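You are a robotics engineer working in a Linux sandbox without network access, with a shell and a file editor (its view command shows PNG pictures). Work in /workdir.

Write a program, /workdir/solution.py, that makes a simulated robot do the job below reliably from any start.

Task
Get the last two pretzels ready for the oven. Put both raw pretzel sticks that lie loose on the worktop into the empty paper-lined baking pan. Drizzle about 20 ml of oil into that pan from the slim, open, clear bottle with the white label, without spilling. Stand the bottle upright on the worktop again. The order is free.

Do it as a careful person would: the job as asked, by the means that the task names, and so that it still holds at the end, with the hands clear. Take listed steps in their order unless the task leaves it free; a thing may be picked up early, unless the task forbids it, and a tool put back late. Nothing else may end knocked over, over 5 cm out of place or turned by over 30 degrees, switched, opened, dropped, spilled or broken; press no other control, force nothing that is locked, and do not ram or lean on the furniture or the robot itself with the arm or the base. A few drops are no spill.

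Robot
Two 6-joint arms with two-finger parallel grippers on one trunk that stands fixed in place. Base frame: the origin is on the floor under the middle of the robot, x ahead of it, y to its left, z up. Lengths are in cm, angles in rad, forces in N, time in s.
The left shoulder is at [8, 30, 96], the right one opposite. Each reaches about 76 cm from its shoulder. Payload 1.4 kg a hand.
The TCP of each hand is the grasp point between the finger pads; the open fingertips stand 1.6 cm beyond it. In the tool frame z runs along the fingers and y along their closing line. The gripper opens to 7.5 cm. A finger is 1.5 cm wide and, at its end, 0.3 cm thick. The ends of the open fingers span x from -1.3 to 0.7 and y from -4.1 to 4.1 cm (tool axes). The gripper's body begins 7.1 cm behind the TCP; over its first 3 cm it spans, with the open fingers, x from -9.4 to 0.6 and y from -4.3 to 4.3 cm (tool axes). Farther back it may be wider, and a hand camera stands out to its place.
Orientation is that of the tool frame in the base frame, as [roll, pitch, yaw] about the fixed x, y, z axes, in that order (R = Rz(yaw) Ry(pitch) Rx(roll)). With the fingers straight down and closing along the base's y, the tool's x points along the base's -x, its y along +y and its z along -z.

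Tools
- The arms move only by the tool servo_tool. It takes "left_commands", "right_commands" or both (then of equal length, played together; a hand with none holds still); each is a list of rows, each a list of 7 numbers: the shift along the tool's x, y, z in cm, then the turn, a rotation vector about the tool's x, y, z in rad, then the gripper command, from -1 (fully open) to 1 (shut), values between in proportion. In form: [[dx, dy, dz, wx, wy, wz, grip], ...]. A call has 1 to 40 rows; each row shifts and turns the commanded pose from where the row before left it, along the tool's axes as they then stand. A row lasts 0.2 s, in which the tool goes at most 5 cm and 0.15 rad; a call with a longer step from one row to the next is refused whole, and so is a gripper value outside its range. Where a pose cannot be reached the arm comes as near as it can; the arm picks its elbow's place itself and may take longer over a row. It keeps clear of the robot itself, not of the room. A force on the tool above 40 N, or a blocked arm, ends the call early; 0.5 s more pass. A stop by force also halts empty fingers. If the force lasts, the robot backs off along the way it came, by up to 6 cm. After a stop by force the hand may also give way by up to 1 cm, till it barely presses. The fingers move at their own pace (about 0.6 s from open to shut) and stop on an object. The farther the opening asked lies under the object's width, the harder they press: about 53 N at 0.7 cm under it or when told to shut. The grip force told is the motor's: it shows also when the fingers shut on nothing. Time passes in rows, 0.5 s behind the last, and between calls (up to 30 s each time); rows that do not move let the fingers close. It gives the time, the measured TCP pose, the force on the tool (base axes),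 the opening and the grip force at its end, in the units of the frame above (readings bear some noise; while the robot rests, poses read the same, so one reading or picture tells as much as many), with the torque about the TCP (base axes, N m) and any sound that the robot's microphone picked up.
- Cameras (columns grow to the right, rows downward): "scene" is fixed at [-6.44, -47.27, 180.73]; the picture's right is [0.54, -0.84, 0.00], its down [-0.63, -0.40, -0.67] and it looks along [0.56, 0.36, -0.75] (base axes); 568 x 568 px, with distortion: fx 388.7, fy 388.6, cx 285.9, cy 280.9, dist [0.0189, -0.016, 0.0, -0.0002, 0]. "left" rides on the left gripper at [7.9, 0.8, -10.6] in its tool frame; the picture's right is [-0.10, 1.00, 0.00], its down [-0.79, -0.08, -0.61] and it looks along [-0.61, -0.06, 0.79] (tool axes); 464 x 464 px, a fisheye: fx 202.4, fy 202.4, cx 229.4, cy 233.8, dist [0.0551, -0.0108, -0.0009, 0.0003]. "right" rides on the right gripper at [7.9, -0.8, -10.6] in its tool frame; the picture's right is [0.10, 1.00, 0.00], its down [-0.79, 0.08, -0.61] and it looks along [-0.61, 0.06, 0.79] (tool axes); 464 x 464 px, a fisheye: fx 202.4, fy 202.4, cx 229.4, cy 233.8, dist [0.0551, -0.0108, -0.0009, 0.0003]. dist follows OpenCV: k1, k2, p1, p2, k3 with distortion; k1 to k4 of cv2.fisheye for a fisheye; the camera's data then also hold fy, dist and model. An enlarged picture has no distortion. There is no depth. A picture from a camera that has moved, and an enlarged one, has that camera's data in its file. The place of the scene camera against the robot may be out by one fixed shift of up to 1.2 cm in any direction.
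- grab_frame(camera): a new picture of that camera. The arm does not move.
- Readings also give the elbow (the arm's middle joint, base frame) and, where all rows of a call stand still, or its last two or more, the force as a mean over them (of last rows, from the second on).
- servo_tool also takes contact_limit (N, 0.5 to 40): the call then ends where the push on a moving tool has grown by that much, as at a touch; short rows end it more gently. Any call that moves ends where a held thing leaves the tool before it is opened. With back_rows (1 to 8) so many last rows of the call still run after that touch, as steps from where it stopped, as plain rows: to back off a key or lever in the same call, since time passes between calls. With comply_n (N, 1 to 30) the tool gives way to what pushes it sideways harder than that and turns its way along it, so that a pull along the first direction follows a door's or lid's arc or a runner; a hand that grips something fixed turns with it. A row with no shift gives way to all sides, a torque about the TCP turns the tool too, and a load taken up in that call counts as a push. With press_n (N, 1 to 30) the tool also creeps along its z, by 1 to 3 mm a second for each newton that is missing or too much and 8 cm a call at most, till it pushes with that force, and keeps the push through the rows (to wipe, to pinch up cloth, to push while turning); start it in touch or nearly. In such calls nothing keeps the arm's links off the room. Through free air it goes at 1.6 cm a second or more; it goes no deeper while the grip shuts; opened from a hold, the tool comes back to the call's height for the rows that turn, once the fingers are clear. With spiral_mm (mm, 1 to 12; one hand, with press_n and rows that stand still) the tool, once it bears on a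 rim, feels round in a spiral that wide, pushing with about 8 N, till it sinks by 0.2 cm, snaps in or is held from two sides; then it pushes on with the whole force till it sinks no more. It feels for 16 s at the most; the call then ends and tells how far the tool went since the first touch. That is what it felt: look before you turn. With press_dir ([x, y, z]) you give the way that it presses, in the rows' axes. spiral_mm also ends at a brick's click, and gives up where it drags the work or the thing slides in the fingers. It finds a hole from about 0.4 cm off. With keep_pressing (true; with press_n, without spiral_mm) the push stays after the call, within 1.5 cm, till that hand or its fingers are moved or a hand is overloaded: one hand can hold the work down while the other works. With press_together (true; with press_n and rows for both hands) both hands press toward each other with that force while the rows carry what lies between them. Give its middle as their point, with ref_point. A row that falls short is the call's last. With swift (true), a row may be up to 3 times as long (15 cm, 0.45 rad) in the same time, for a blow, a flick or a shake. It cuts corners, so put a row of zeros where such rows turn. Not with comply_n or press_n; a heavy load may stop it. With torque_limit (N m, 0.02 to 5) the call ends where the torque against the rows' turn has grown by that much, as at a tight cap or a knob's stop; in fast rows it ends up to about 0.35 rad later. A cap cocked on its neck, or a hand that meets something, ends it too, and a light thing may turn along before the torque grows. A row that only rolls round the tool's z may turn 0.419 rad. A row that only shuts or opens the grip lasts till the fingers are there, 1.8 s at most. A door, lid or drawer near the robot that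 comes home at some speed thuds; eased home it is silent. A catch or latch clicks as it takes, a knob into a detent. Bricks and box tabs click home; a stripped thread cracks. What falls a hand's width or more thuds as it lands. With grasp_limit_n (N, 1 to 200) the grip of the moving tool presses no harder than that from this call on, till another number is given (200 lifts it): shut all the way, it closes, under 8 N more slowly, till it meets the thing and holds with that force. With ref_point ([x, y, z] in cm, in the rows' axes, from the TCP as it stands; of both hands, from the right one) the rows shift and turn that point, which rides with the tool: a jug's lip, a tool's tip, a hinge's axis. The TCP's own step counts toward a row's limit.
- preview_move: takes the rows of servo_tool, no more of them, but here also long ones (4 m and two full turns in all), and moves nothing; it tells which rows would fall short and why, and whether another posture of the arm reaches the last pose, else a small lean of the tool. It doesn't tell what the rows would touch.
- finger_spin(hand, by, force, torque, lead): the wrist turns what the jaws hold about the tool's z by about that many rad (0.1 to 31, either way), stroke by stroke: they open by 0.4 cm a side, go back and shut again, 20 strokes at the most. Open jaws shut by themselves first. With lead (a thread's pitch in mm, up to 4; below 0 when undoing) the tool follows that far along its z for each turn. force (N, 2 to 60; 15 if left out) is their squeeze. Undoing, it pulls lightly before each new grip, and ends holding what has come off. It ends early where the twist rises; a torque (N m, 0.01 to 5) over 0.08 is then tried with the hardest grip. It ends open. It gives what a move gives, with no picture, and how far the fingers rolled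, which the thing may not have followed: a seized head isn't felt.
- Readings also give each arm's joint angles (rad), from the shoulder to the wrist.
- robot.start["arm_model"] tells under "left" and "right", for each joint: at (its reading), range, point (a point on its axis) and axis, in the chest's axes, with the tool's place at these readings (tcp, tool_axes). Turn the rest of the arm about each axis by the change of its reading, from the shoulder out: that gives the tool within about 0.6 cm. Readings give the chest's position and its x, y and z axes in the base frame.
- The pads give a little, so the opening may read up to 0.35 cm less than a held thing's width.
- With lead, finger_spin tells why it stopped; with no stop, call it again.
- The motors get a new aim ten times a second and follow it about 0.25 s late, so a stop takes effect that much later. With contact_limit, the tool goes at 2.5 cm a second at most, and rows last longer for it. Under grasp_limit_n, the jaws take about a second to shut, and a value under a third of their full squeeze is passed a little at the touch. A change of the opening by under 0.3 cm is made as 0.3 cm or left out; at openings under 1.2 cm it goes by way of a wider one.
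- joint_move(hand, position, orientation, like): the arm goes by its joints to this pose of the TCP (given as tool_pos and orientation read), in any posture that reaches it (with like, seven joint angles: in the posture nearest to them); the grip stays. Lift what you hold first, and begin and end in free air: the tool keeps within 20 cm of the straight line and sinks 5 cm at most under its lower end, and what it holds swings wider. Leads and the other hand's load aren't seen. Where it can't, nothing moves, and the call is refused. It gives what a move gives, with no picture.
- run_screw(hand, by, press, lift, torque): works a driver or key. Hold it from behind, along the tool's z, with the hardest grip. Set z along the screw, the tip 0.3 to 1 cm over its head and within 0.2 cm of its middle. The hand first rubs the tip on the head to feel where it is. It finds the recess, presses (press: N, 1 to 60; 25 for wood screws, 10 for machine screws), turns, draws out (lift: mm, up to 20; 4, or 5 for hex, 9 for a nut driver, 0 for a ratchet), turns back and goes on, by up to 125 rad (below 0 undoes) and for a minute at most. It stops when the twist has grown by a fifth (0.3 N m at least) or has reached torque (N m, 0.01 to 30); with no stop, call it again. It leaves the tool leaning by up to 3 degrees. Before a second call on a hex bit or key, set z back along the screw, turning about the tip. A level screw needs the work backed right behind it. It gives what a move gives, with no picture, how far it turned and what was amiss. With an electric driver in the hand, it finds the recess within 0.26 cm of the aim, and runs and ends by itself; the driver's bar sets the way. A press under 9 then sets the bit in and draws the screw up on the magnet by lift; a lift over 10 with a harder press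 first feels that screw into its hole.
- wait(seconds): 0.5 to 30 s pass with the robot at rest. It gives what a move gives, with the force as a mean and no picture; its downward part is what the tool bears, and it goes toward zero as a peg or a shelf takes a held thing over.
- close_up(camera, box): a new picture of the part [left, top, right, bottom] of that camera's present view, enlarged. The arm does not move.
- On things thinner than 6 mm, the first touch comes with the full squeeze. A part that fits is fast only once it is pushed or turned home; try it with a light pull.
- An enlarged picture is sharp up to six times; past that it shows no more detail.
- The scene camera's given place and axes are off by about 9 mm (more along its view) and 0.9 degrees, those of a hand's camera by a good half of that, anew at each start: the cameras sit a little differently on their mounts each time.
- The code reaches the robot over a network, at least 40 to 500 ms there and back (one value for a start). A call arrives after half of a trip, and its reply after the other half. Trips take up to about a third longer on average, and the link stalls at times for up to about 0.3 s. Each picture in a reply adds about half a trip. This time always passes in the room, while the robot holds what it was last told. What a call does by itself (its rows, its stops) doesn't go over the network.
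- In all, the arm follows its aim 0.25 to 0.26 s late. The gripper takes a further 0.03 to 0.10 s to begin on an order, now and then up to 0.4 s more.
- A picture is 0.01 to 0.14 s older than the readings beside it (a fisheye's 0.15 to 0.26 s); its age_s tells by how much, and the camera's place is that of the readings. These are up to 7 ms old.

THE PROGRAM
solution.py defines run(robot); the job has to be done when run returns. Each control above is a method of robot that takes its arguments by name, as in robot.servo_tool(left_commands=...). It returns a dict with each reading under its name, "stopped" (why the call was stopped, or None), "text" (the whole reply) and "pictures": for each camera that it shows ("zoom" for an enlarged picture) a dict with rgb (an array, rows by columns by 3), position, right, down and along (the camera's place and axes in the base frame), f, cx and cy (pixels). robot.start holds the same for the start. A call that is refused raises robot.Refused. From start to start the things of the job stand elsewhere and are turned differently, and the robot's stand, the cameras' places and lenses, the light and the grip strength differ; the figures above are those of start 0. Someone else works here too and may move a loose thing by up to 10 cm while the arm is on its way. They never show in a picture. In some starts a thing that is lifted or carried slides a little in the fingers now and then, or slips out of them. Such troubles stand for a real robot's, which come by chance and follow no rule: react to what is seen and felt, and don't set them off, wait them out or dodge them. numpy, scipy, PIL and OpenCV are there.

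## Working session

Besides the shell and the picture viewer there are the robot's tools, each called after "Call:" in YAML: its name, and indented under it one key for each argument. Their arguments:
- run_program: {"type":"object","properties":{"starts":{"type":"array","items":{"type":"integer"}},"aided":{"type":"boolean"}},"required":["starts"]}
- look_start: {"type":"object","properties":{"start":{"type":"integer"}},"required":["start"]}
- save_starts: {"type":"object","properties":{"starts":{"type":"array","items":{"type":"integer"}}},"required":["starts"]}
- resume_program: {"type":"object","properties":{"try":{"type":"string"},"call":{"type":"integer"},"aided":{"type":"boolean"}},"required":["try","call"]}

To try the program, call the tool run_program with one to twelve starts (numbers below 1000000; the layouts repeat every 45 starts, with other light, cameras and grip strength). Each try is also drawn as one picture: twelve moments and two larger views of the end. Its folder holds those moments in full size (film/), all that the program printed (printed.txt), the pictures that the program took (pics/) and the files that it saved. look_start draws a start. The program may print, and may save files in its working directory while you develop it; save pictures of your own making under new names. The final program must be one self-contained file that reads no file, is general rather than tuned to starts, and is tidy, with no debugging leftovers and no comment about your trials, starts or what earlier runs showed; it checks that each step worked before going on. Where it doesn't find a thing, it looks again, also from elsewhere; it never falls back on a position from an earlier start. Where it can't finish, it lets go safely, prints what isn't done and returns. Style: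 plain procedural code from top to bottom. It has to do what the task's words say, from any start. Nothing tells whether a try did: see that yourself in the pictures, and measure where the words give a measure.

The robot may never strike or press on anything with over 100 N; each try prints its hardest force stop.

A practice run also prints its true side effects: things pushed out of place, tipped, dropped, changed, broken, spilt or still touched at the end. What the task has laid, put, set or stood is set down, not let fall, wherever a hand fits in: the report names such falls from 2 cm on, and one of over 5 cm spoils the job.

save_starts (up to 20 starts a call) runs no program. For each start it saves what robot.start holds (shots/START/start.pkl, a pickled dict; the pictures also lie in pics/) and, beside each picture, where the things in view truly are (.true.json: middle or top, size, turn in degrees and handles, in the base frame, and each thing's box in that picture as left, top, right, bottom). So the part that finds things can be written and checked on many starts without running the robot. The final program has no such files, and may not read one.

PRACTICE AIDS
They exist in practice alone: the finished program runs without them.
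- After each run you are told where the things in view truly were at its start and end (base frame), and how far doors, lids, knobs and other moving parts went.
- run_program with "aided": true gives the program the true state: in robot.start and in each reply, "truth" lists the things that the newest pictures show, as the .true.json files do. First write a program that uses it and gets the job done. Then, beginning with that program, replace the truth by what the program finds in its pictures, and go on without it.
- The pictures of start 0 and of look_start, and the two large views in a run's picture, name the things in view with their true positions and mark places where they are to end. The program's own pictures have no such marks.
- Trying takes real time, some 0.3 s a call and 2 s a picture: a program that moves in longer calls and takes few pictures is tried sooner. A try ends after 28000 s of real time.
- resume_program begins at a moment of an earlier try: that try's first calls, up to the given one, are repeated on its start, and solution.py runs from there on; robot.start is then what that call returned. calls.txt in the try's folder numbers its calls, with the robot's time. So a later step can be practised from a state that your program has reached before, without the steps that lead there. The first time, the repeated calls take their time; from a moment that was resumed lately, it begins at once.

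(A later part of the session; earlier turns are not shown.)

View /tmp/m.png

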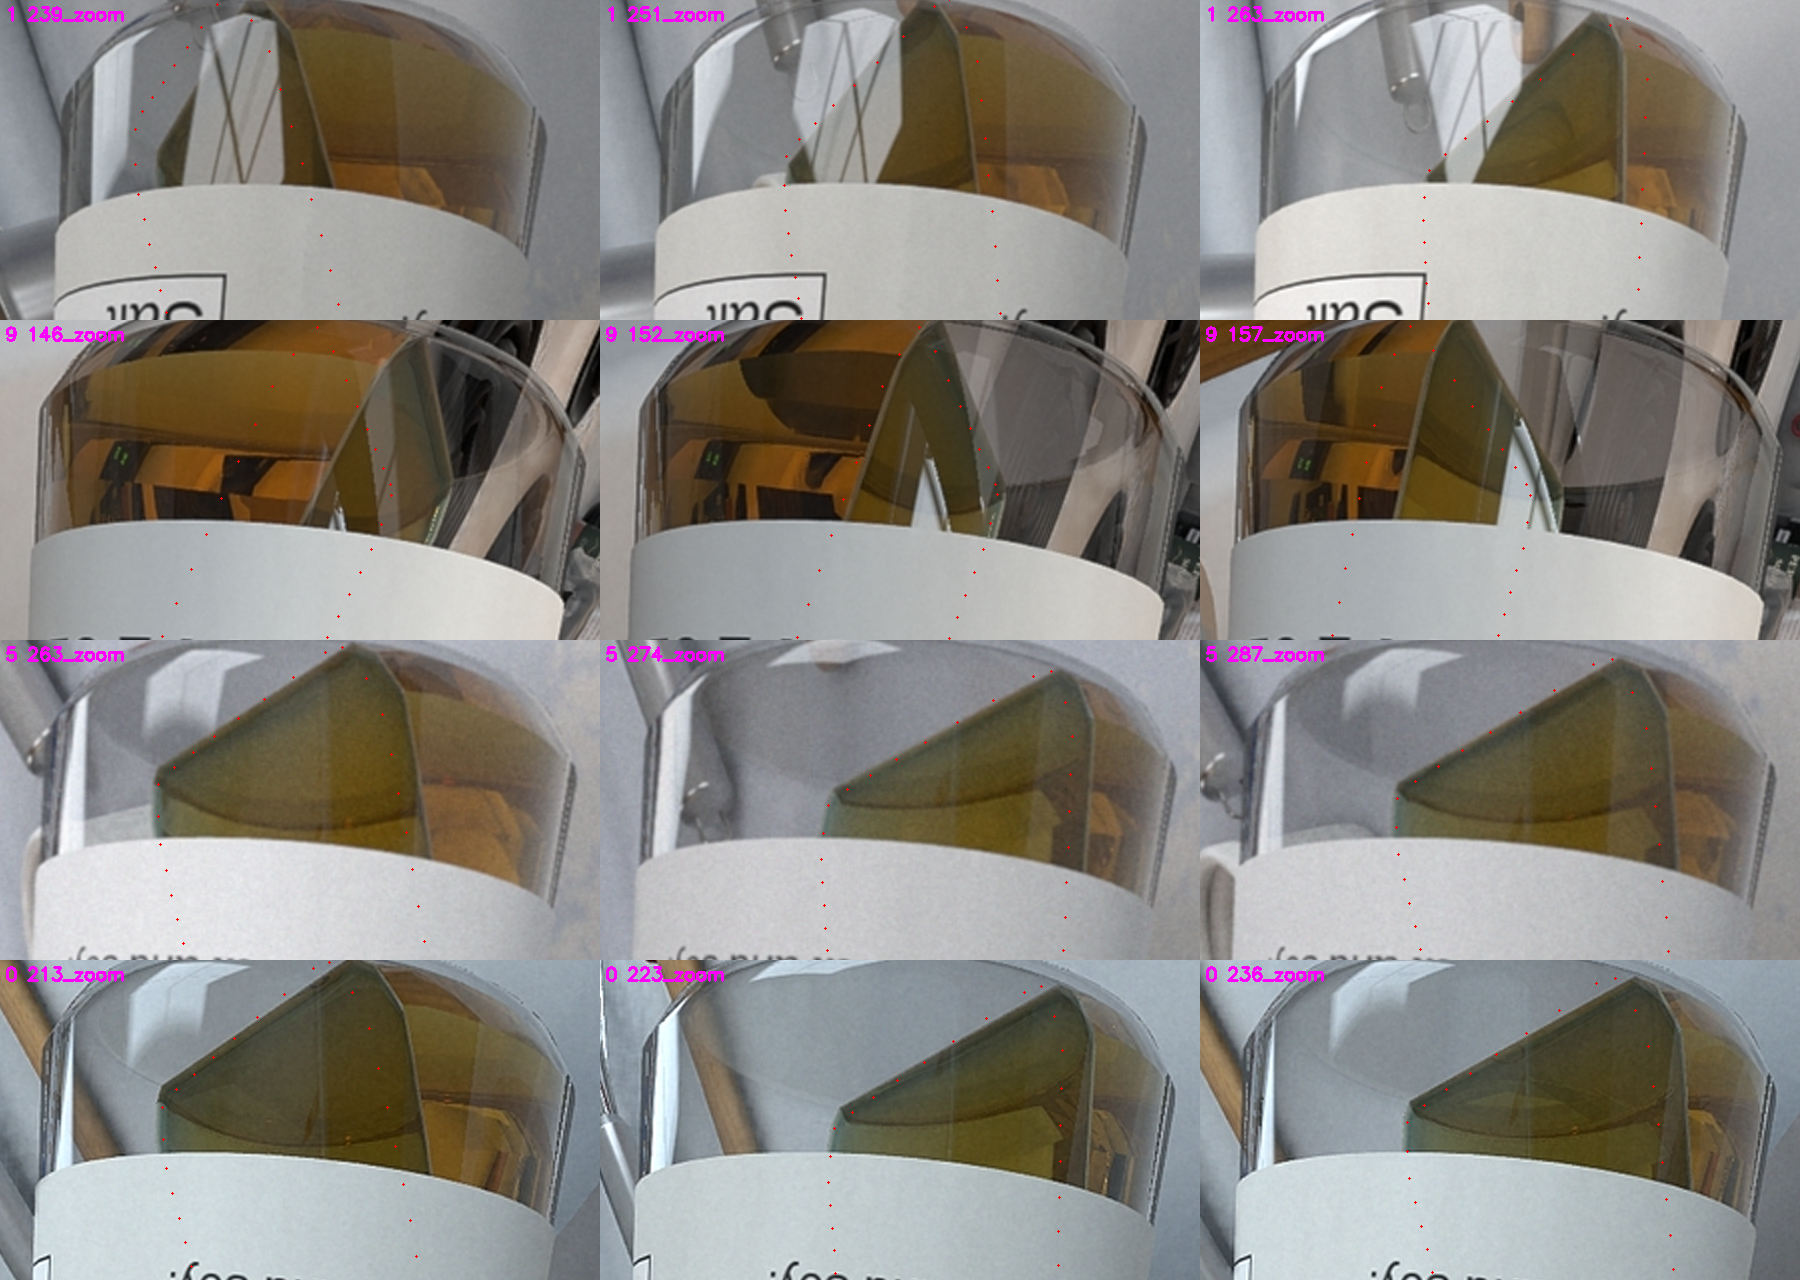

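```bash
cd /workdir && ls && wc -l src/* && cat src/a_geo.py
```

```text
__pycache__
dev
mk.sh
pics
runs
shots
show.py
solution.py
src
start0
  217 src/a_geo.py
  184 src/b_vis.py
  172 src/c_bot.py
  170 src/d_plan.py
   97 src/e_move.py
  392 src/f_job.py
 1232 total
"""Lay two raw pretzel sticks in the lined pan, drizzle 20 ml of oil into it, stand the bottle back.

Lengths are in cm, angles in rad, volumes in ml. A pose is a 4 x 4 matrix in the base frame.
"""
from types import SimpleNamespace

import cv2
import numpy as np
from scipy.spatial.transform import Rotation

UP = np.array([0.0, 0.0, 1.0])
DEG = np.pi / 180

# The things of the job
WORKTOP = 91.8
OIL_WANTED = 20.0
PAPER_HALF = np.array([20.0, 13.5])
PAN_FLOOR_HALF = np.array([17.5, 12.0])
PAPER_EDGE = WORKTOP + 2.0
STICK_HALF = 7.8
STICK_MIDDLE = WORKTOP + 1.3
BOTTLE_RADIUS, BOTTLE_HEIGHT = 3.12, 20.7
LABEL_LOW, LABEL_HIGH = 1.87, 10.4
BORE_AT, BORE = [0.1, 0.62, 12.9, 18.8, 20.7], [2.58, 2.97, 2.97, 1.05, 1.05]

# The arms: swing, shoulder, elbow, wrist pitch, wrist yaw, roll
SIDE = {"left": 1, "right": -1}
UPPER_ARM, FOREARM, WRIST_LINK, ELBOW_OFFSET = 26.4, 25.23, 7.35, 0.24
WRIST_TO_TCP = np.array([4.43, 0.0, 16.78])
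JOINT_LOW = np.array([-2.5, -1.536, 0.3, -1.536, -1.536, -2.06])
JOINT_HIGH = np.array([2.5, 2.06, 3.054, 1.536, 1.536, 2.06])
FULL_OPENING = 7.5

# The ways of working
STICK_LIFT, STICK_DROP = 10.0, 0.7
STAND_OFF = 12.0
BOTTLE_CARRY = WORKTOP + 5.5
MOST_TILT = 104 * DEG
VIEWS = [(-25, 10), (-40, -15), (-5, 35), (-55, -40), (15, 20)]


# ---------------------------------------------------------------- geometry

def length(v):
    return np.linalg.norm(v, axis=-1)


def unit(v):
    return v / length(v)[..., None]


def dot(a, b):
    return (a * b).sum(-1)


def along(amount, direction):
    return np.asarray(amount, float)[..., None] * direction


def heading(angle):
    return np.stack([np.cos(angle), np.sin(angle), np.zeros_like(angle)], -1)


def bearing(v):
    return np.arctan2(v[..., 1], v[..., 0])


def wrapped(angle, period=2 * np.pi):
    return (angle + period / 2) % period - period / 2


def combinations(*ranges):
    return [a.ravel() for a in np.meshgrid(*ranges, indexing="ij")]


def turn(vector):
    """Rotation matrices for rotation vectors."""
    return Rotation.from_rotvec(vector.reshape(-1, 3)).as_matrix().reshape(vector.shape + (3,))


def turn_between(a, b):
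    """The rotation vector, in the axes of pose a, that leads to pose b."""
    return Rotation.from_matrix(a[:3, :3].T @ b[:3, :3]).as_rotvec()


def pose(place, axes):
    result = np.zeros(np.broadcast_shapes(place.shape[:-1], axes.shape[:-2]) + (4, 4))
    result[..., :3, :3], result[..., :3, 3], result[..., 3, 3] = axes, place, 1
    return result


def shifted(poses, shift):
    return pose(poses[..., :3, 3] + shift, poses[..., :3, :3])


def carried(poses, points):
    """Where points that ride with the poses lie in the base frame."""
    return poses[..., None, :3, 3] + np.asarray(points, float) @ np.swapaxes(poses[..., :3, :3], -1, -2)


def pointing(azimuth, dip):
    """Tool axes with the fingers dipped below the horizon and closing level."""
    azimuth, dip = np.broadcast_arrays(azimuth, dip)
    z = along(np.cos(dip), heading(azimuth)) - along(np.sin(dip), UP)
    y = heading(azimuth + np.pi / 2)
    return np.stack([np.cross(y, z), y, z], -1)


def in_pan_axes(pan, points):
    return (points - pan[:3, 3]) @ pan[:3, :2]


# ---------------------------------------------------------------- the arms

def arm_base(hand):
    return np.array([6.0, 30.0 * SIDE[hand], 96.0])


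def joints(hand, poses):
    """Joint angles for tool poses; NaN where a pose is out of reach."""
    wrist = poses[..., :3, 3] - poses[..., :3, :3] @ WRIST_TO_TCP - arm_base(hand)
    x, z = poses[..., :3, 0], poses[..., :3, 2]
    swing = bearing(wrist)
    out = heading(swing)
    yaw = np.arcsin(np.clip(dot(z, np.cross(UP, out)), -1, 1))
    slope = np.arctan2(dot(z, out), z[..., 2]) % (2 * np.pi)
    far = length(wrist[..., :2]) - 2 - WRIST_LINK * np.sin(slope)
    high = wrist[..., 2] - WRIST_LINK * np.cos(slope)
    cosine = (far ** 2 + high ** 2 - UPPER_ARM ** 2 - FOREARM ** 2) / (2 * UPPER_ARM * FOREARM)
    bend = np.arccos(np.where(np.abs(cosine) < 1, cosine, np.nan))
    shoulder = np.arctan2(far, high) - np.arctan2(FOREARM * np.sin(bend), UPPER_ARM + FOREARM * cosine)
    elbow = bend + ELBOW_OFFSET
    unrolled = along(np.cos(slope), out) - along(np.sin(slope), UP)
    roll = np.arctan2(dot(np.cross(unrolled, x), z), dot(unrolled, x))
    return np.stack([swing, shoulder, elbow, slope - shoulder - elbow, yaw, roll], -1)


def skeleton(hand, angles):
    """Elbow, end of the forearm, wrist and tool pose for joint angles."""
    swing, shoulder, bend, pitch, yaw, roll = np.moveaxis(angles, -1, 0)
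    out = heading(swing)

    def link(slope):
        return along(np.sin(slope), out) + along(np.cos(slope), UP)

    slope = shoulder + bend + pitch
    elbow = arm_base(hand) + 2 * out + UPPER_ARM * link(shoulder)
    forearm = elbow + FOREARM * link(shoulder + bend - ELBOW_OFFSET)
    wrist = forearm + WRIST_LINK * link(slope)
    z = along(np.cos(yaw), link(slope)) + along(np.sin(yaw), np.cross(UP, out))
    unrolled = link(slope + np.pi / 2)
    x = along(np.cos(roll), unrolled) + along(np.sin(roll), np.cross(z, unrolled))
    axes = np.stack([x, np.cross(z, x), z], -1)
    return elbow, forearm, wrist, pose(wrist + axes @ WRIST_TO_TCP, axes)


def body_balls(hand, poses):
    """Centres and radii of balls that cover the hand camera, the gripper's body and the arm."""
    elbow, forearm, wrist, _ = skeleton(hand, joints(hand, poses))
    corners = [[x, y, z] for x in (-9.4, 0.6) for y in (-4.3, 4.3) for z in (-7.1, -10.1)]
    on_hand = carried(poses, [[7.9, 0.8 * SIDE[hand], -10.6], [-4.4, 0, -12]] + corners)
    on_arm = np.stack([wrist, forearm, (2 * forearm + elbow) / 3, (forearm + 2 * elbow) / 3], -2)
    return np.concatenate([on_hand, on_arm], -2), np.array([1.8, 3.6] + [0.4] * 8 + [5, 5, 3.5, 3.5])


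def post_gap(points, foot, height):
    """Distance of points from an upright line."""
    return length(points - foot - along(np.clip(points[..., 2] - foot[2], 0, height), UP))


def fits(hand, poses, pan=None, bottle=None, slack=0.1):
    """Whether the arm reaches each pose, clear of the worktop, itself, the pan and the bottle."""
    angles = joints(hand, poses)
    good = ((angles > JOINT_LOW + slack) & (angles < JOINT_HIGH - slack)).all(-1)
    balls, radii = body_balls(hand, poses)
    ground = WORKTOP + 1.0
    if pan is not None:
        over = (np.abs(in_pan_axes(pan, balls)) < PAPER_HALF + radii[:, None] + 2).all(-1)
        ground = np.where(over, PAPER_EDGE + 1.8, ground)
    good &= (balls[..., 2] - radii > ground).all(-1)
    good &= (post_gap(balls[..., :11, :], arm_base(hand), 6) - radii[:11] > 6).all(-1)
    if bottle is not None:
        good &= (post_gap(balls, bottle, BOTTLE_HEIGHT - 3) - radii > BOTTLE_RADIUS + 3).all(-1)
        good &= post_gap(poses[..., :3, 3], bottle, BOTTLE_HEIGHT - 3) > BOTTLE_RADIUS + 5
    return good


def eased(count):
    return (1 - np.cos(np.pi * np.arange(1, count + 1) / count)) / 2


def timed(curve, step=4.0, twist=0.12):
    """One pose a row along curve(0..1), starting and ending softly."""
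    coarse = curve(np.linspace(0, 1, 21))
    pace = max(max(length(b[:3, 3] - a[:3, 3]) / step, length(turn_between(a, b)) / twist)
               for a, b in zip(coarse, coarse[1:]))
    return curve(eased(max(1, int(np.ceil(32 * pace)))))


def straight(a, b, step=4.0):
    shift, twist = b[:3, 3] - a[:3, 3], turn_between(a, b)
    return timed(lambda s: pose(a[:3, 3] + along(s, shift), a[:3, :3] @ turn(along(s, twist))), step)


def swung(hand, a, b):
    """The way from a to b on which all joints turn evenly."""
    first, last = joints(hand, a), joints(hand, b)
    if np.isnan(first + last).any():
        return straight(a, b)
    return timed(lambda s: skeleton(hand, first + along(s, last - first))[3])


def lookout(hand, azimuth):
    """A high, drawn-in pose from which the hand camera overlooks the worktop."""
    return pose(arm_base(hand) + 22 * heading(azimuth) + 23.5 * UP, pointing(azimuth, 40 * DEG))
```

```bash
cd /workdir && cat src/b_vis.py
```

```text
# ---------------------------------------------------------------- pictures

def camera_pose(picture):
    axes = np.column_stack([picture["right"], picture["down"], picture["along"]])
    return pose(np.asarray(picture["position"], float), axes)


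def project(picture, points):
    """Pixels of base frame points, and whether they fall within the picture."""
    camera = camera_pose(picture)
    x, y, z = np.moveaxis((points - camera[:3, 3]) @ camera[:3, :3], -1, 0)
    k = picture.get("dist")
    if picture.get("model") == "fisheye":
        radius = np.hypot(x, y) + 1e-9
        angle = np.arctan2(radius, z)
        scale = angle * np.polyval([k[3], k[2], k[1], k[0], 1], angle ** 2) / radius
        x, y, seen = x * scale, y * scale, angle < 1.03
    else:
        x, y = x / np.maximum(z, 1e-3), y / np.maximum(z, 1e-3)
        square = x * x + y * y
        seen = (z > 0) & (square < 2)
        if k is not None:
            scale = np.polyval([k[4], k[1], k[0], 1], np.minimum(square, 2))
            x, y = x * scale, y * scale
    pixels = np.stack([picture["f"] * x + picture["cx"], picture.get("fy", picture["f"]) * y + picture["cy"]], -1)
    return pixels, seen & (pixels > 1).all(-1) & (pixels < np.array(picture["rgb"].shape[1::-1]) - 2).all(-1)


def sample(picture, image, points):
    """The image's values at a table of base frame points, and whether they are in view."""
    pixels, seen = project(picture, points)
    return cv2.remap(image, np.clip(pixels, -1, 4000).astype(np.float32), None, cv2.INTER_LINEAR), seen


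def log_colours(picture, blur, erase=0):
    """Log colours, so that differences don't depend on the light; dark print up to erase px is removed."""
    image = np.log(picture["rgb"].astype(np.float32) + 12)
    if erase > 1:
        image = cv2.morphologyEx(image, cv2.MORPH_CLOSE, disc(erase))
    return cv2.GaussianBlur(image, (0, 0), blur)


def disc(size):
    return cv2.getStructuringElement(cv2.MORPH_ELLIPSE, (int(size) | 1,) * 2)


def yellow(colours):
    return (colours[..., 0] + colours[..., 1]) / 2 - colours[..., 2]


def pink(colours):
    """Sets the paper apart from the worktop, in warm light as in cold."""
    return colours[..., 0] - 1.6 * colours[..., 1] + 0.6 * colours[..., 2]


def ground_grid(height, cell):
    x, y = np.meshgrid(np.arange(15, 95, cell), np.arange(-85, 85, cell), indexing="ij")
    return np.dstack([x, y, np.full_like(x, height)])


def worktop_white(picture, image):
    """The log colour of the pale surfaces around the robot."""
    colours, seen = sample(picture, image, ground_grid(WORKTOP, 2.0)[5:-8])
    colours = colours[seen] if seen.sum() > 20 else image.reshape(-1, 3)
    return np.median(colours[colours[:, 2] >= np.percentile(colours[:, 2], 65)], axis=0)


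def search(score, mean, spread, rounds=8, count=300):
    """Climb to the best score by drawing ever closer around the best guesses."""
    random = np.random.default_rng(0)
    mean, cover = np.array(mean, float), np.diag(np.square(spread))
    for _ in range(rounds):
        guesses = random.multivariate_normal(mean, cover, count)
        guesses[0] = mean
        best = guesses[np.argsort(-score(guesses))[:count // 10]]
        cover = 0.25 * cover + 0.375 * ((best - mean).T @ (best - mean) / len(best) + np.cov(best.T))
        mean = best.mean(0)
    return mean, float(score(mean[None])[0])


# ---------------------------------------------------------------- finding the pan

def paper_outline(inset):
    """Points along the paper's four sides, in the pan's axes."""
    (a, b), s, t = PAPER_HALF - inset, np.linspace(-17, 17, 10), np.linspace(-10.5, 10.5, 10)
    return np.array([[u, v, 0] for v in (-b, b) for u in s] + [[u, v, 0] for u in (-a, a) for v in t])


def paper_layers(picture):
    """How pink each pixel is, whether it is pale, and whether it may show paper or worktop at all."""
    image = log_colours(picture, 1.5)
    colours = image - worktop_white(picture, image)
    lit = colours.mean(-1) > -0.6
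    tint = np.where(lit, np.maximum(yellow(colours), -0.03), 2).astype(np.float32)
    dough = (cv2.morphologyEx(tint, cv2.MORPH_TOPHAT, np.ones((81, 81))) > 0.11) & (tint < 0.45)
    free = cv2.dilate(dough.astype(np.uint8), disc(5)) == 0
    pale = lit & free & (np.abs(yellow(colours)) < 0.27) & (np.abs(pink(colours)) < 0.11)
    return np.dstack([np.clip(pink(colours), -0.1, 0.1), pale, free]).astype(np.float32)


def paper_score(picture, layers, poses, gap):
    """How well sheets at these poses match an evenly pink patch: in all, and side by side."""
    u, v = combinations(np.linspace(-15, 15, 5), np.linspace(-9, 9, 4))
    face, seen = sample(picture, layers, carried(poses, np.column_stack([u, v, 0 * u])))
    weight = face[..., 1] * seen + 1e-3
    tint = np.average(face[..., 0], 1, weight)[:, None]
    uneven = np.average(np.abs(face[..., 0] - tint), 1, weight)
    foreign = ((face[..., 2] - face[..., 1]) * seen).mean(1)
    (inner, seen_in), (outer, seen_out) = (sample(picture, layers, carried(poses, paper_outline(g))) for g in (gap, -gap))
    paper_in, paper_out = (s[..., 1] * (1 + np.tanh((s[..., 0] - tint + 0.016) / 0.012)) / 2 for s in (inner, outer))
    border = paper_in * (outer[..., 1] - paper_out + 0.4 * (outer[..., 2] - outer[..., 1])) * seen_in * seen_out
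    wrong = (inner[..., 1] - paper_in) * seen_in + paper_out * seen_out
    sides = (border - 0.4 * wrong).reshape(len(poses), 4, -1).mean(-1)
    return sides.mean(1) - 0.25 * foreign - 8 * uneven, sides


def find_pan(picture, near=None):
    """The pan's pose (x along its length) and how sure that is, from 0 to 1."""
    layers = paper_layers(picture)
    x, y, yaw = combinations(np.arange(32, 76, 2.5), np.arange(-55, 56, 2.5), np.arange(0, 180, 9) * DEG)
    if near is not None:
        close = (np.hypot(x - near[0, 3], y - near[1, 3]) < 15) & (np.abs(wrapped(yaw - bearing(near[:3, 0]), np.pi)) < 0.6)
        x, y, yaw = x[close], y[close], yaw[close]
    eye = camera_pose(picture)[:3, 3]
    sway = 3 * DEG if picture.get("model") == "fisheye" else 0.7 * DEG

    def placed(g):
        """Sheets at x, y, yaw, as they appear to a camera that is out of level."""
        out_of_level = turn(np.column_stack([g[:, 3], g[:, 4], 0 * g[:, 0]]))
        middle = np.column_stack([g[:, 0], g[:, 1], np.full(len(g), PAPER_EDGE)]) - eye
        return pose(eye + (out_of_level @ middle[..., None])[..., 0], out_of_level @ turn(along(g[:, 2], UP)))

    def score(g, gap):
        return paper_score(picture, layers, placed(g), gap)[0] - 0.01 * dot(g[:, 3:], g[:, 3:]) / sway ** 2

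    guesses = np.column_stack([x, y, yaw, 0 * x, 0 * x])
    scores, fits_found = score(guesses, 3.0), []
    for _ in range(3):
        guess = guesses[scores.argmax()]
        scores[(length(guesses[:, :2] - guess[:2]) < 12) & (np.abs(wrapped(yaw - guess[2], np.pi)) < 0.6)] = -9
        fits_found.append(search(lambda g: score(g, 2.2), guess, [4, 4, 0.1, sway, sway], 7, 200))
    guess, _ = max(fits_found, key=lambda fit: fit[1])
    guess, _ = search(lambda g: score(g, 1.2), guess, [1.5, 1.5, 0.03, sway / 2, sway / 2], 6, 200)
    sure, sides = paper_score(picture, layers, placed(guess[None]), 1.8)
    pinned = min(sides[0, :2].max(), sides[0, 2:].max()) > 0.25
    return pose(np.array([guess[0], guess[1], WORKTOP]), turn(guess[2] * UP)), max(float(sure[0]), 0) * pinned


# ---------------------------------------------------------------- finding the sticks

def find_sticks(picture):
    """Dough-coloured rods on the worktop, the likeliest first."""
    cell = 0.4
    image = log_colours(picture, 0.7)
    grid = ground_grid(STICK_MIDDLE, cell)
    colours, seen = sample(picture, image, grid)
    colours = cv2.GaussianBlur(colours - worktop_white(picture, image).astype(np.float32), (0, 0), 0.8)
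    lit = seen & (colours.mean(-1) > -0.8)
    tint = np.where(lit, yellow(colours), 2).astype(np.float32)
    excess = np.where(lit, tint - cv2.morphologyEx(tint, cv2.MORPH_OPEN, disc(9 / cell)), 0)
    hue = (colours[..., 0] - colours[..., 1]) / np.maximum(colours[..., 1] - colours[..., 2], 0.01)
    dough = (excess > 0.11) & (tint < 0.85) & (hue < 0.75)
    dough = cv2.morphologyEx(dough.astype(np.uint8), cv2.MORPH_OPEN, disc(1.2 / cell))
    count, labels, stats, _ = cv2.connectedComponentsWithStats(dough)
    sticks = []
    for label in range(1, count):
        if not 15 < stats[label, cv2.CC_STAT_AREA] * cell ** 2 < 110:
            continue
        blob = labels == label
        points = grid[blob]
        direction = np.linalg.eigh(np.cov(points.T))[1][:, -1]
        run = points @ direction
        ends = np.percentile(run, [0.5, 99.5])
        span = ends[1] - ends[0]
        width = len(points) * cell ** 2 / span
        odd = (((span - 2 * STICK_HALF) / 3) ** 2 + ((width - 2.9) / 1.2) ** 2
               + ((np.median(excess[blob]) - 0.19) / 0.055) ** 2 + ((np.median(hue[blob]) - 0.38) / 0.12) ** 2)
        waist = np.abs(run - ends.mean()) < 2.5
        if odd < 12 and waist.any():
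            sticks.append(SimpleNamespace(middle=points[waist].mean(0), angle=bearing(direction), odd=odd,
                                          span=span, width=width, excess=np.median(excess[blob]), hue=np.median(hue[blob])))
    return sorted(sticks, key=lambda stick: stick.odd)
```

```bash
cd /workdir && cat src/c_bot.py
```

```text
# ---------------------------------------------------------------- finding the bottle

def above_fingers(picture, points):
    """Whether points lie in the part of a picture that the camera's own gripper leaves free."""
    if picture["camera"] == "scene":
        return np.ones(points.shape[:-1], bool)
    ray = points - picture["position"]
    return ray @ picture["down"] < -0.12 * (ray @ picture["along"])


def bottle_cues(picture, image, foot, axis, gap):
    """Matches of the label's lower edge, its upper edge, the bottle's sides and the oil's lower edge."""
    toward = picture["position"] - foot
    toward = toward - along(dot(toward, axis), axis)
    bulge = 1 / np.sqrt(1 - np.minimum(BOTTLE_RADIUS / length(toward), 0.7) ** 2)
    front = unit(toward)
    side = np.cross(axis, front)

    def at(ahead, aside, height, scale=1.0):
        ahead, aside, height = np.broadcast_arrays(ahead, aside, height)
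        points = (foot[:, None] + along(ahead, front[:, None]) + along(aside, along(scale, side)[:, None])
                  + along(height, axis[:, None]))
        colours, seen = sample(picture, image, points)
        return colours, seen & above_fingers(picture, points)

    def match(step, seen):
        return (np.tanh(step) * seen).sum(1) / np.maximum(seen.sum(1), seen.shape[1] / 2)

    def across_ring(radius, height):
        around = np.linspace(-1.15, 1.15, 15)
        (upper, seen), (lower, _) = (at(radius * np.cos(around), radius * np.sin(around), height + s) for s in (gap, -gap))
        return upper - lower, seen

    sign, height = combinations([-1.0, 1.0], np.linspace(0.9, 10.0, 20))
    flank = [at(0.0, sign * (BOTTLE_RADIUS + s * gap), height, bulge) for s in (-1, 1, -3, 3)]
    step = flank[0][0] - flank[1][0]
    if gap < 0.25:
        step = 1.5 * step - 0.5 * (flank[2][0] - flank[3][0])
    low, seen_low = across_ring(BOTTLE_RADIUS, LABEL_LOW)
    high, seen_high = across_ring(BOTTLE_RADIUS, LABEL_HIGH)
    oil, seen_oil = across_ring(BORE[0], BORE_AT[0])
    return np.column_stack([match(np.minimum(low[..., 2], -1.5 * yellow(low)) / 0.4, seen_low),
                            match(-high.mean(-1) / 0.15, seen_high),
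                            match((np.abs(step).max(-1) + np.abs(step[..., 0] - step[..., 2])) / 0.2, flank[1][1]),
                            match(yellow(oil) / 0.3, seen_oil)])


def fit_bottle(picture, foot, axis, gaps, weights=(1, 0.4, 1.5, 0.5), lean=0.04):
    """Foot, axis and match of the bottle, searched ever more finely around a guess."""
    sight = unit(foot - picture["position"])
    side = unit(np.cross(axis, sight))
    shifts = np.array([sight, side, np.cross(sight, side)])
    leans = np.array([np.cross(side, axis), side])
    per_cm = picture["f"] / length(foot - picture["position"])

    def placed(g):
        tilted = unit(axis + g[:, 3:] @ leans)
        return foot + g[:, :3] @ shifts + 2 * (axis - tilted), tilted

    def score(g):
        cues = bottle_cues(picture, image, *placed(g), gap)
        return np.average(cues, axis=1, weights=weights) - 0.004 * dot(g[:, 3:], g[:, 3:]) / lean ** 2

    guess = np.zeros(5)
    for gap in np.maximum(gaps, 1 / per_cm):
        image = log_colours(picture, max(0.6, 0.5 * gap * per_cm), 0.2 * per_cm)
        guess, match = search(score, guess, [3 * gap, 1.5 * gap, 1.5 * gap, lean, lean / 2], 7, 200)
    foot, axis = placed(guess[None])
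    return foot[0], axis[0], match


def find_bottle(picture, near=None, within=16.0):
    """Foot, axis and match of the likeliest upright bottle with a white label over a band of oil."""
    eye = picture["position"]
    image = log_colours(picture, 1.0)
    colours = image - worktop_white(picture, image).astype(np.float32)
    grid = ground_grid(WORKTOP, 0.7)
    front = along(BOTTLE_RADIUS, heading(bearing(eye - grid)))
    band, seen = sample(picture, colours, grid + front + UP)
    label, _ = sample(picture, colours, grid + front + 2.8 * UP)
    amber = (yellow(band) - yellow(label)) * seen * (label.mean(-1) > -0.7) * (np.abs(yellow(label)) < 0.25)
    if near is not None:
        amber *= length(grid - near) < within
    feet = grid.reshape(-1, 3)[np.argsort(-amber.ravel())[:min(600, (amber > 0.15).sum())]]
    if not len(feet):
        return None, None, 0.0
    feet = np.concatenate([eye + scale * (feet - eye) for scale in (0.87, 1.0, 1.15)])
    cues = bottle_cues(picture, image, feet, np.tile(UP, (len(feet), 1)), 0.6)
    scores = np.average(cues, axis=1, weights=(1, 0.4, 1, 0.8))
    found = []
    while len(found) < 3 and scores.max() > 0.25:
        foot = feet[scores.argmax()]
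        found.append(fit_bottle(picture, foot, UP, (0.5, 0.2, 0.08)))
        scores[length(np.cross(feet - eye, unit(foot - eye))) < 4] = 0
    return max(found, key=lambda fit: fit[2], default=(None, None, 0.0))


def on_worktop(picture, foot):
    """The place on the worktop that has this point's bearing and distance from the camera."""
    eye = picture["position"]
    reach = np.sqrt(max(length(foot - eye) ** 2 - (eye[2] - WORKTOP) ** 2, 0))
    return np.append(eye[:2], WORKTOP) + reach * heading(bearing(foot - eye))


def mount_error(picture, tool):
    """Where the fully open fingers appear against where they are, in tool axes, and the match."""
    image = log_colours(picture, 0.7)
    s = np.linspace(0, 1, 8)[:, None]
    inner = (1 - s) * [-1.3, 3.75, 0.4] + s * [-3.6, 3.75, -2.6]
    outer = (1 - s) * [0.65, 4.84, -2.1] + s * [0.65, 5.85, -4.4]
    tip = (1 - s[::2]) * [0.65, 4.25, 0.0] + s[::2] * [0.65, 4.7, -1.7]
    edge = np.concatenate([inner, outer, tip])
    outward = np.array([[0, -1, 0]] * 8 + [[0, 1, 0]] * 12)
    edge, outward = (np.concatenate([a, a * [1, -1, 1]]) for a in (edge, outward))

    def score(shift, gap):
        beside, finger = (sample(picture, image, carried(tool, edge + shift[:, None] + d * outward))[0] for d in (gap, -gap))
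        return np.tanh((beside - finger).max(-1) / 0.5).mean(1) - 0.01 * dot(shift, shift)

    shift, _ = search(lambda g: score(g, 0.25), np.zeros(3), [0.5] * 3, 5, 200)
    return search(lambda g: score(g, 0.08), shift, [0.2] * 3, 5, 200)


# ---------------------------------------------------------------- gauging the oil

def volume_below(tilt, level):
    """What the tilted bottle holds below a level, which is counted from the middle of its foot."""
    height = np.linspace(BORE_AT[0], BOTTLE_HEIGHT, 300)
    radius = np.interp(height, BORE_AT, BORE)
    depth = np.clip((level - height * np.cos(tilt)) / (radius * np.sin(tilt)), -1, 1)
    return float((radius ** 2 * (np.arccos(-depth) + depth * np.sqrt(1 - depth ** 2))).mean() * np.ptp(height))


def solve(rising, low, high):
    """Where a rising function passes zero."""
    for _ in range(30):
        middle = (low + high) / 2
        low, high = (middle, high) if rising(middle) < 0 else (low, middle)
    return middle


def oil_shore(axis, up, level):
    """Where the oil's surface meets the bottom and the wall, for rows of up vectors and levels."""
    upright = up @ axis
    across = up - along(upright, axis)
    height = np.concatenate([np.full(14, BORE_AT[0]), np.tile(np.linspace(0.15, 3, 20), 2)])
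    share = np.concatenate([np.linspace(-0.9, 0.9, 14), np.repeat([-1, 1], 20)])
    rise = (level[:, None] - height * upright[:, None]) / length(across)[:, None]
    half = np.sqrt(np.maximum(np.interp(height, BORE_AT, BORE) ** 2 - rise ** 2, 0))
    across = unit(across)[:, None]
    return along(height, axis) + along(rise, across) + along(share * half, np.cross(axis, across)), half > 0.5


def oil_level(picture, foot, axis):
    """The level of the oil seen through the clear band under the label, and the match."""
    image = log_colours(picture, 0.8)
    layers = np.dstack([image[..., 2], yellow(image)])
    level, roll = combinations(np.arange(-2.0, 2.6, 0.02), np.arange(-8, 8.1, 1.0) * DEG)
    up = turn(along(roll, axis)) @ UP
    shore, wet = oil_shore(axis, up, level)
    height, ray = shore @ axis, picture["position"] - foot - shore
    out, ray_out = shore - along(height, axis), ray - along(ray @ axis, axis)
    a, b = dot(ray_out, ray_out), dot(ray_out, out)
    leaves = (np.sqrt(np.maximum(b * b - a * (dot(out, out) - BOTTLE_RADIUS ** 2), 0)) - b) / a
    wet &= (height + leaves * (ray @ axis) < LABEL_LOW - 0.08) & ((height < 0.12) | (b < 0))
    dry, just_dry, just_wet, deep = (sample(picture, layers, foot + oil_shore(axis, up, level + d)[0])[0]
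                                     for d in (0.15, 0.05, -0.05, -0.4))
    cues = np.tanh((just_dry - just_wet)[..., 0] / 0.25) + 0.6 * np.tanh((deep - dry)[..., 1] / 0.3)
    scores = (cues * wet).sum(1) / np.maximum(wet.sum(1), 16) / 1.6
    return np.average(level, weights=np.exp((scores - scores.max()) / 0.01)), scores.max()
```

```bash
cd /workdir && cat src/d_plan.py src/e_move.py
```

```text
# ---------------------------------------------------------------- planning

def pinch(place, angle, lean, cant):
    """The tool astride a stick, fingertips on the worktop: leaning along the stick, canted across it."""
    axes = turn(along(cant, heading(angle))) @ pointing(angle, np.pi / 2 - lean)
    tips = np.array([[x, y, 1.6] for x in (-0.8, 0.7) for y in (-2.0, 2.0)])
    height = WORKTOP - (axes[..., 2, :] @ tips.T).min(-1)
    middle = place * [1, 1, 0] + STICK_MIDDLE * UP
    return pose(middle + along((height - STICK_MIDDLE) / axes[..., 2, 2], axes[..., 2]), axes)


def lean_of(poses):
    return np.arcsin(dot(poses[..., :3, 2], unit(np.cross(poses[..., :3, 1], UP))))


def stick_points(middle, angle):
    return middle[..., None, :] + along(np.linspace(-STICK_HALF, STICK_HALF, 7), heading(angle)[..., None, :])


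def rim_gap(pan, points):
    return (PAN_FLOOR_HALF - np.abs(in_pan_axes(pan, points))).min(-1)


def stick_gap(points, sticks):
    gaps = np.full(points.shape[:-1], 30.0)
    for stick in sticks:
        gaps = np.minimum(gaps, length((points[..., None, :] - stick_points(stick.middle, stick.angle))[..., :2]).min(-1))
    return gaps


def strain(hand, poses):
    """A cost for canted fingers and for a nearly straight elbow, with which the arm is least exact."""
    return (poses[..., 2, 1] / 0.25) ** 2 + 3 * np.maximum(0, 0.9 - joints(hand, poses)[..., 2])


def raised(hand, low, pan, bottle):
    """The pose lifted to carrying height, the fingers swung outward as little as the arm needs."""
    hinge = np.cross(heading(bearing(low[:3, 3] - arm_base(hand))), UP)
    options = pose(low[:3, 3] + STICK_LIFT * UP, turn(along(np.arange(0, 45, 3) * DEG, hinge)) @ low[:3, :3])
    return options[fits(hand, options, pan, bottle).argmax()]


def pinches(hand, stick, pan, bottle):
    """The poses in which the hand can take the stick."""
    flip, lean, cant = combinations([0, np.pi], np.arange(-24, 49, 6) * DEG, np.arange(-36, 37, 3) * DEG)
    poses = pinch(stick.middle, stick.angle + flip, lean, cant)
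    return poses[fits(hand, poses, pan, bottle)]


def berths(pan, laid):
    """Places for a stick in the pan, with a cost for lying askew, near the rim or near laid sticks."""
    u, v, yaw = combinations(np.arange(-12, 12.1, 1.5), np.arange(-7.5, 7.6, 1.5), np.arange(0, 180, 15) * DEG)
    middle, angle = carried(pan, np.column_stack([u, v, 0 * u])), yaw + bearing(pan[:3, 0])
    points = stick_points(middle, angle)
    rim = rim_gap(pan, points).min(-1)
    cost = (0.6 * np.maximum(0, 4.5 - rim) ** 2 + crowding(stick_gap(points, laid).min(-1))
            + 0.3 * np.abs(np.sin(2 * yaw)))
    room = (rim > 1.8) & (cost < 10)
    return middle[room], angle[room], cost[room]


def crowding(gap):
    return 0.5 * np.maximum(0, 8 - gap) ** 2 + 100 * (gap < 4)


def transfers(hand, takes, places, pan, bottle):
    """For each place in the pan: the least cost, and the poses for taking a stick and laying it there."""
    middle, angle, cost = places
    flip, dip = combinations([0, np.pi], np.arange(86, 35, -5) * DEG)
    angle = angle[:, None] + flip
    fingers = pointing(bearing(middle - arm_base(hand))[:, None], dip)[..., 2]
    lean = np.arcsin(dot(fingers, heading(angle)))
    cant = np.arctan2(dot(fingers, heading(angle + np.pi / 2)), -fingers[..., 2])
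    lays = pinch(middle[:, None], angle, lean, cant)
    good = fits(hand, shifted(lays, STICK_DROP * UP), pan, bottle) & (np.abs(cant) < 38 * DEG)
    if not good.any() or not len(takes):
        return np.full(len(middle), np.inf), lays[:, 0], lays[:, 0]
    slant = np.abs(lean[good][:, None] - lean_of(takes))
    twist = np.abs(joints(hand, lays[good])[:, None, 5] - joints(hand, takes)[:, 5])
    pairs = strain(hand, takes) + 0.6 * strain(hand, lays[good])[:, None] + (slant / (13 * DEG)) ** 2 + 0.6 * twist
    total, take = np.full(good.shape, np.inf), np.zeros(good.shape, int)
    total[good], take[good] = pairs.min(1), pairs.argmin(1)
    best = np.arange(len(middle)), total.argmin(1)
    return cost + total[best], takes[take[best]], lays[best]


def plan_sticks(loose, laid, pan, bottle):
    """The hand for the first loose stick, and the place to keep free for the second; or None."""
    places = berths(pan, laid)
    costs = [np.array([transfers(hand, pinches(hand, stick, pan, bottle), places, pan, bottle)[0] for hand in SIDE])
             for stick in loose]
    if not np.isfinite(costs[0]).any():
        return None
    first, kept = costs[0].min(0).argmin(), []
    if len(loose) > 1 and np.isfinite(costs[1]).any():
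        points = stick_points(*places[:2])[..., :2]
        gaps = np.array([length(points[:, :, None] - other).min((1, 2)) for other in points])
        total = costs[0].min(0)[:, None] + costs[1].min(0) + crowding(gaps)
        first, second = np.unravel_index(total.argmin(), total.shape)
        kept = [SimpleNamespace(middle=places[0][second], angle=places[1][second])]
    return list(SIDE)[costs[0][:, first].argmin()], kept


def plan_transfer(hand, takes, others, pan, bottle):
    """The best of these poses for taking a stick, and the pose for laying it down; or None."""
    cost, take, lay = transfers(hand, takes, berths(pan, others), pan, bottle)
    return (take[cost.argmin()], lay[cost.argmin()]) if np.isfinite(cost).any() else None


def side_grasp(foot, azimuth, dip):
    """The tool around the label, so high that its camera sees the band of oil from just above."""
    return pose(foot + (4.2 + 7.9 * np.cos(dip) - 10.6 * np.sin(dip)) * UP, pointing(azimuth, dip))


def stood_off(grasp, back):
    """The tool drawn back level from the bottle, and raised once the fingers are clear of it."""
    back = np.asarray(back, float)
    return shifted(grasp, along(-back, heading(bearing(grasp[:3, 2]))) + along(0.7 * np.maximum(0, back - 6), UP))


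def pouring(spout, tilt):
    """Poses of the bottle, tilted toward the spout's spot and just clear of the pan."""
    toward = heading(spout.azimuth + spout.side * 70 * DEG)
    sine, cosine = np.sin(tilt), np.cos(tilt)
    foot = spout.spot - along(BOTTLE_HEIGHT * sine + 12 * cosine ** 2, toward)
    foot[..., 2] = BOTTLE_CARRY + BOTTLE_RADIUS * sine - np.minimum(0, BORE_AT[2] * cosine)
    return pose(foot, turn(along(tilt, np.cross(UP, toward))) @ turn(spout.azimuth * UP))


def plan_spout(hand, held, pan, laid):
    """Where and from which side to pour with the bottle held so in the hand, or None."""
    u, v = combinations(np.arange(-8, 8.1, 2), np.arange(-4, 4.1, 2))
    spots = carried(pan, np.column_stack([u, v, 0 * u]))
    merit = np.minimum(rim_gap(pan, spots), 10.5) + 0.5 * np.minimum(stick_gap(spots, laid), 6) - 0.02 * length(spots - arm_base(hand))
    tilts = np.array([0, 25, 50, 70, 90, MOST_TILT / DEG]) * DEG
    for spot in spots[np.argsort(-merit)]:
        for side, skew in zip(*combinations([-SIDE[hand], SIDE[hand]], [-12, -22, -2, -32, 8, 18])):
            spout = SimpleNamespace(spot=spot, side=side, azimuth=bearing(spot - arm_base(hand)) + side * skew * DEG)
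            if fits(hand, pouring(spout, tilts) @ np.linalg.inv(held), pan, slack=0.13).all():
                return spout
    return None


def plan_side_grasp(foot, pan, laid):
    """Hand, azimuth and dip for taking the bottle so that it can be poured from, or None."""
    choices = [(abs(skew) / 15 + (20 - dip) / 5 + length(foot - arm_base(hand)) / 10, hand, skew, dip * DEG)
               for hand in SIDE for skew in range(-50, 51, 10) for dip in (20, 15, 10, 5)]
    for _, hand, skew, dip in sorted(choices):
        azimuth = bearing(foot - arm_base(hand)) + skew * DEG
        grasp = side_grasp(foot, azimuth, dip)
        way = np.concatenate([stood_off(grasp, [-1.5, 3, 6, 9, STAND_OFF]), [shifted(grasp, (BOTTLE_CARRY - WORKTOP) * UP)]])
        held = np.linalg.inv(grasp) @ pose(foot, turn(azimuth * UP))
        if fits(hand, way, pan).all() and plan_spout(hand, held, pan, laid):
            return hand, azimuth, dip
    return None


def plan_route(hand, start, goal, pan, bottle):
    """Rows from start to goal: direct if that is clear, else drawn in and raised on the way."""
    first, last = (lookout(hand, bearing(p[:3, 3] - arm_base(hand))) for p in (start, goal))
    for stops in ([], [last], [first], [first, last]):
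        stops = [start] + stops + [goal]
        path = np.concatenate([swung(hand, a, b) for a, b in zip(stops, stops[1:])])
        between = (length(path[:, :3, 3] - start[:3, 3]) > 3) & (length(path[:, :3, 3] - goal[:3, 3]) > 3)
        clear = fits(hand, path, pan, bottle, 0.0) & (path[:, 2, 3] > min(start[2, 3], goal[2, 3]) - 1.5)
        if clear[between].all():
            break
    return path


# ---------------------------------------------------------------- moving and looking

def order(job, control, **arguments):
    reply = getattr(job.robot, control)(**arguments)
    if "left_tool_pos" in reply:
        job.reading = reply
    return reply


def tool(job, hand):
    axes = Rotation.from_euler("xyz", job.reading[hand + "_orientation"]).as_matrix()
    return pose(np.array(job.reading[hand + "_tool_pos"], float), axes)


def is_at(job, hand, goal):
    now = tool(job, hand)
    return length(now[:3, 3] - goal[:3, 3]) < 3 and length(turn_between(now, goal)) < 0.2


def follow(job, paths, **options):
    """Lead the hands through their poses, one a row, and say whether they got to the end."""
    count = max(len(path) for path in paths.values())
    paths = {hand: [tool(job, hand), *path] + [path[-1]] * (count - len(path)) for hand, path in paths.items()}
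    for first in range(0, count, 40):
        rows = {}
        for hand, path in paths.items():
            grip = 1 - 2 * job.opening[hand] / FULL_OPENING
            rows[hand + "_commands"] = [np.hstack([(b - a)[:3, 3] @ a[:3, :3], turn_between(a, b), grip]).tolist()
                                        for a, b in zip(path[first:first + 40], path[first + 1:])]
        if order(job, "servo_tool", **rows, **options)["stopped"]:
            return False
        if not all(is_at(job, hand, path[min(first + 40, count)]) for hand, path in paths.items()):
            return False
    return True


def glide(job, hand, goal, step=3.0):
    return follow(job, {hand: straight(tool(job, hand), goal, step)})


def travel(job, goals):
    """Bring the hands to their goals by clear routes, going on where an arm only fell short."""
    for _ in range(3):
        if follow(job, {hand: plan_route(hand, tool(job, hand), goal, job.pan, job.bottle) for hand, goal in goals.items()}):
            return True
        if job.reading["stopped"]:
            break
    return False


def set_opening(job, hand, opening, **options):
    job.opening[hand] = opening
    return follow(job, {hand: [tool(job, hand)]}, **options)


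def touch_down(job, hand, force):
    """Sink until the hand, or what it holds, bears lightly on what is under it."""
    now = tool(job, hand)
    return follow(job, {hand: [now] * 8}, press_n=force, press_dir=(-now[2, :3]).tolist())


def rise(job):
    """Both hands go straight up, clear of the worktop's edge, and on to a lookout."""
    paths = {}
    for hand in SIDE:
        now = tool(job, hand)
        azimuth = bearing(now[:3, 3] - arm_base(hand))
        up = pose(np.append(now[:2, 3], max(now[2, 3], WORKTOP + 13)), pointing(azimuth, 70 * DEG))
        paths[hand] = np.concatenate([straight(now, up), swung(hand, up, lookout(hand, azimuth))])
    follow(job, paths)


def make_room(job, hand):
    """The other arm turns outward."""
    other = "left" if hand == "right" else "right"
    travel(job, {other: lookout(other, SIDE[other] * 10 * DEG)})


def look(job, camera, box=None):
    """A new picture, or an enlarged part of the view, with the camera's place corrected for its mount."""
    if box is None:
        picture = order(job, "grab_frame", camera=camera)["pictures"][camera]
    else:
        picture = order(job, "close_up", camera=camera, box=box)["pictures"]["zoom"]
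    picture = dict(picture, camera=camera)
    if camera in job.mount:
        picture["position"] = picture["position"] - tool(job, camera)[:3, :3] @ job.mount[camera]
    return picture


def box_around(picture, point, radius):
    size = len(picture["rgb"])
    half = np.clip(radius * picture["f"] / length(point - picture["position"]), size / 12, size / 2)
    middle = np.clip(project(picture, point)[0], half, size - half)
    return np.concatenate([middle - half, middle + half]).astype(int).tolist()
```

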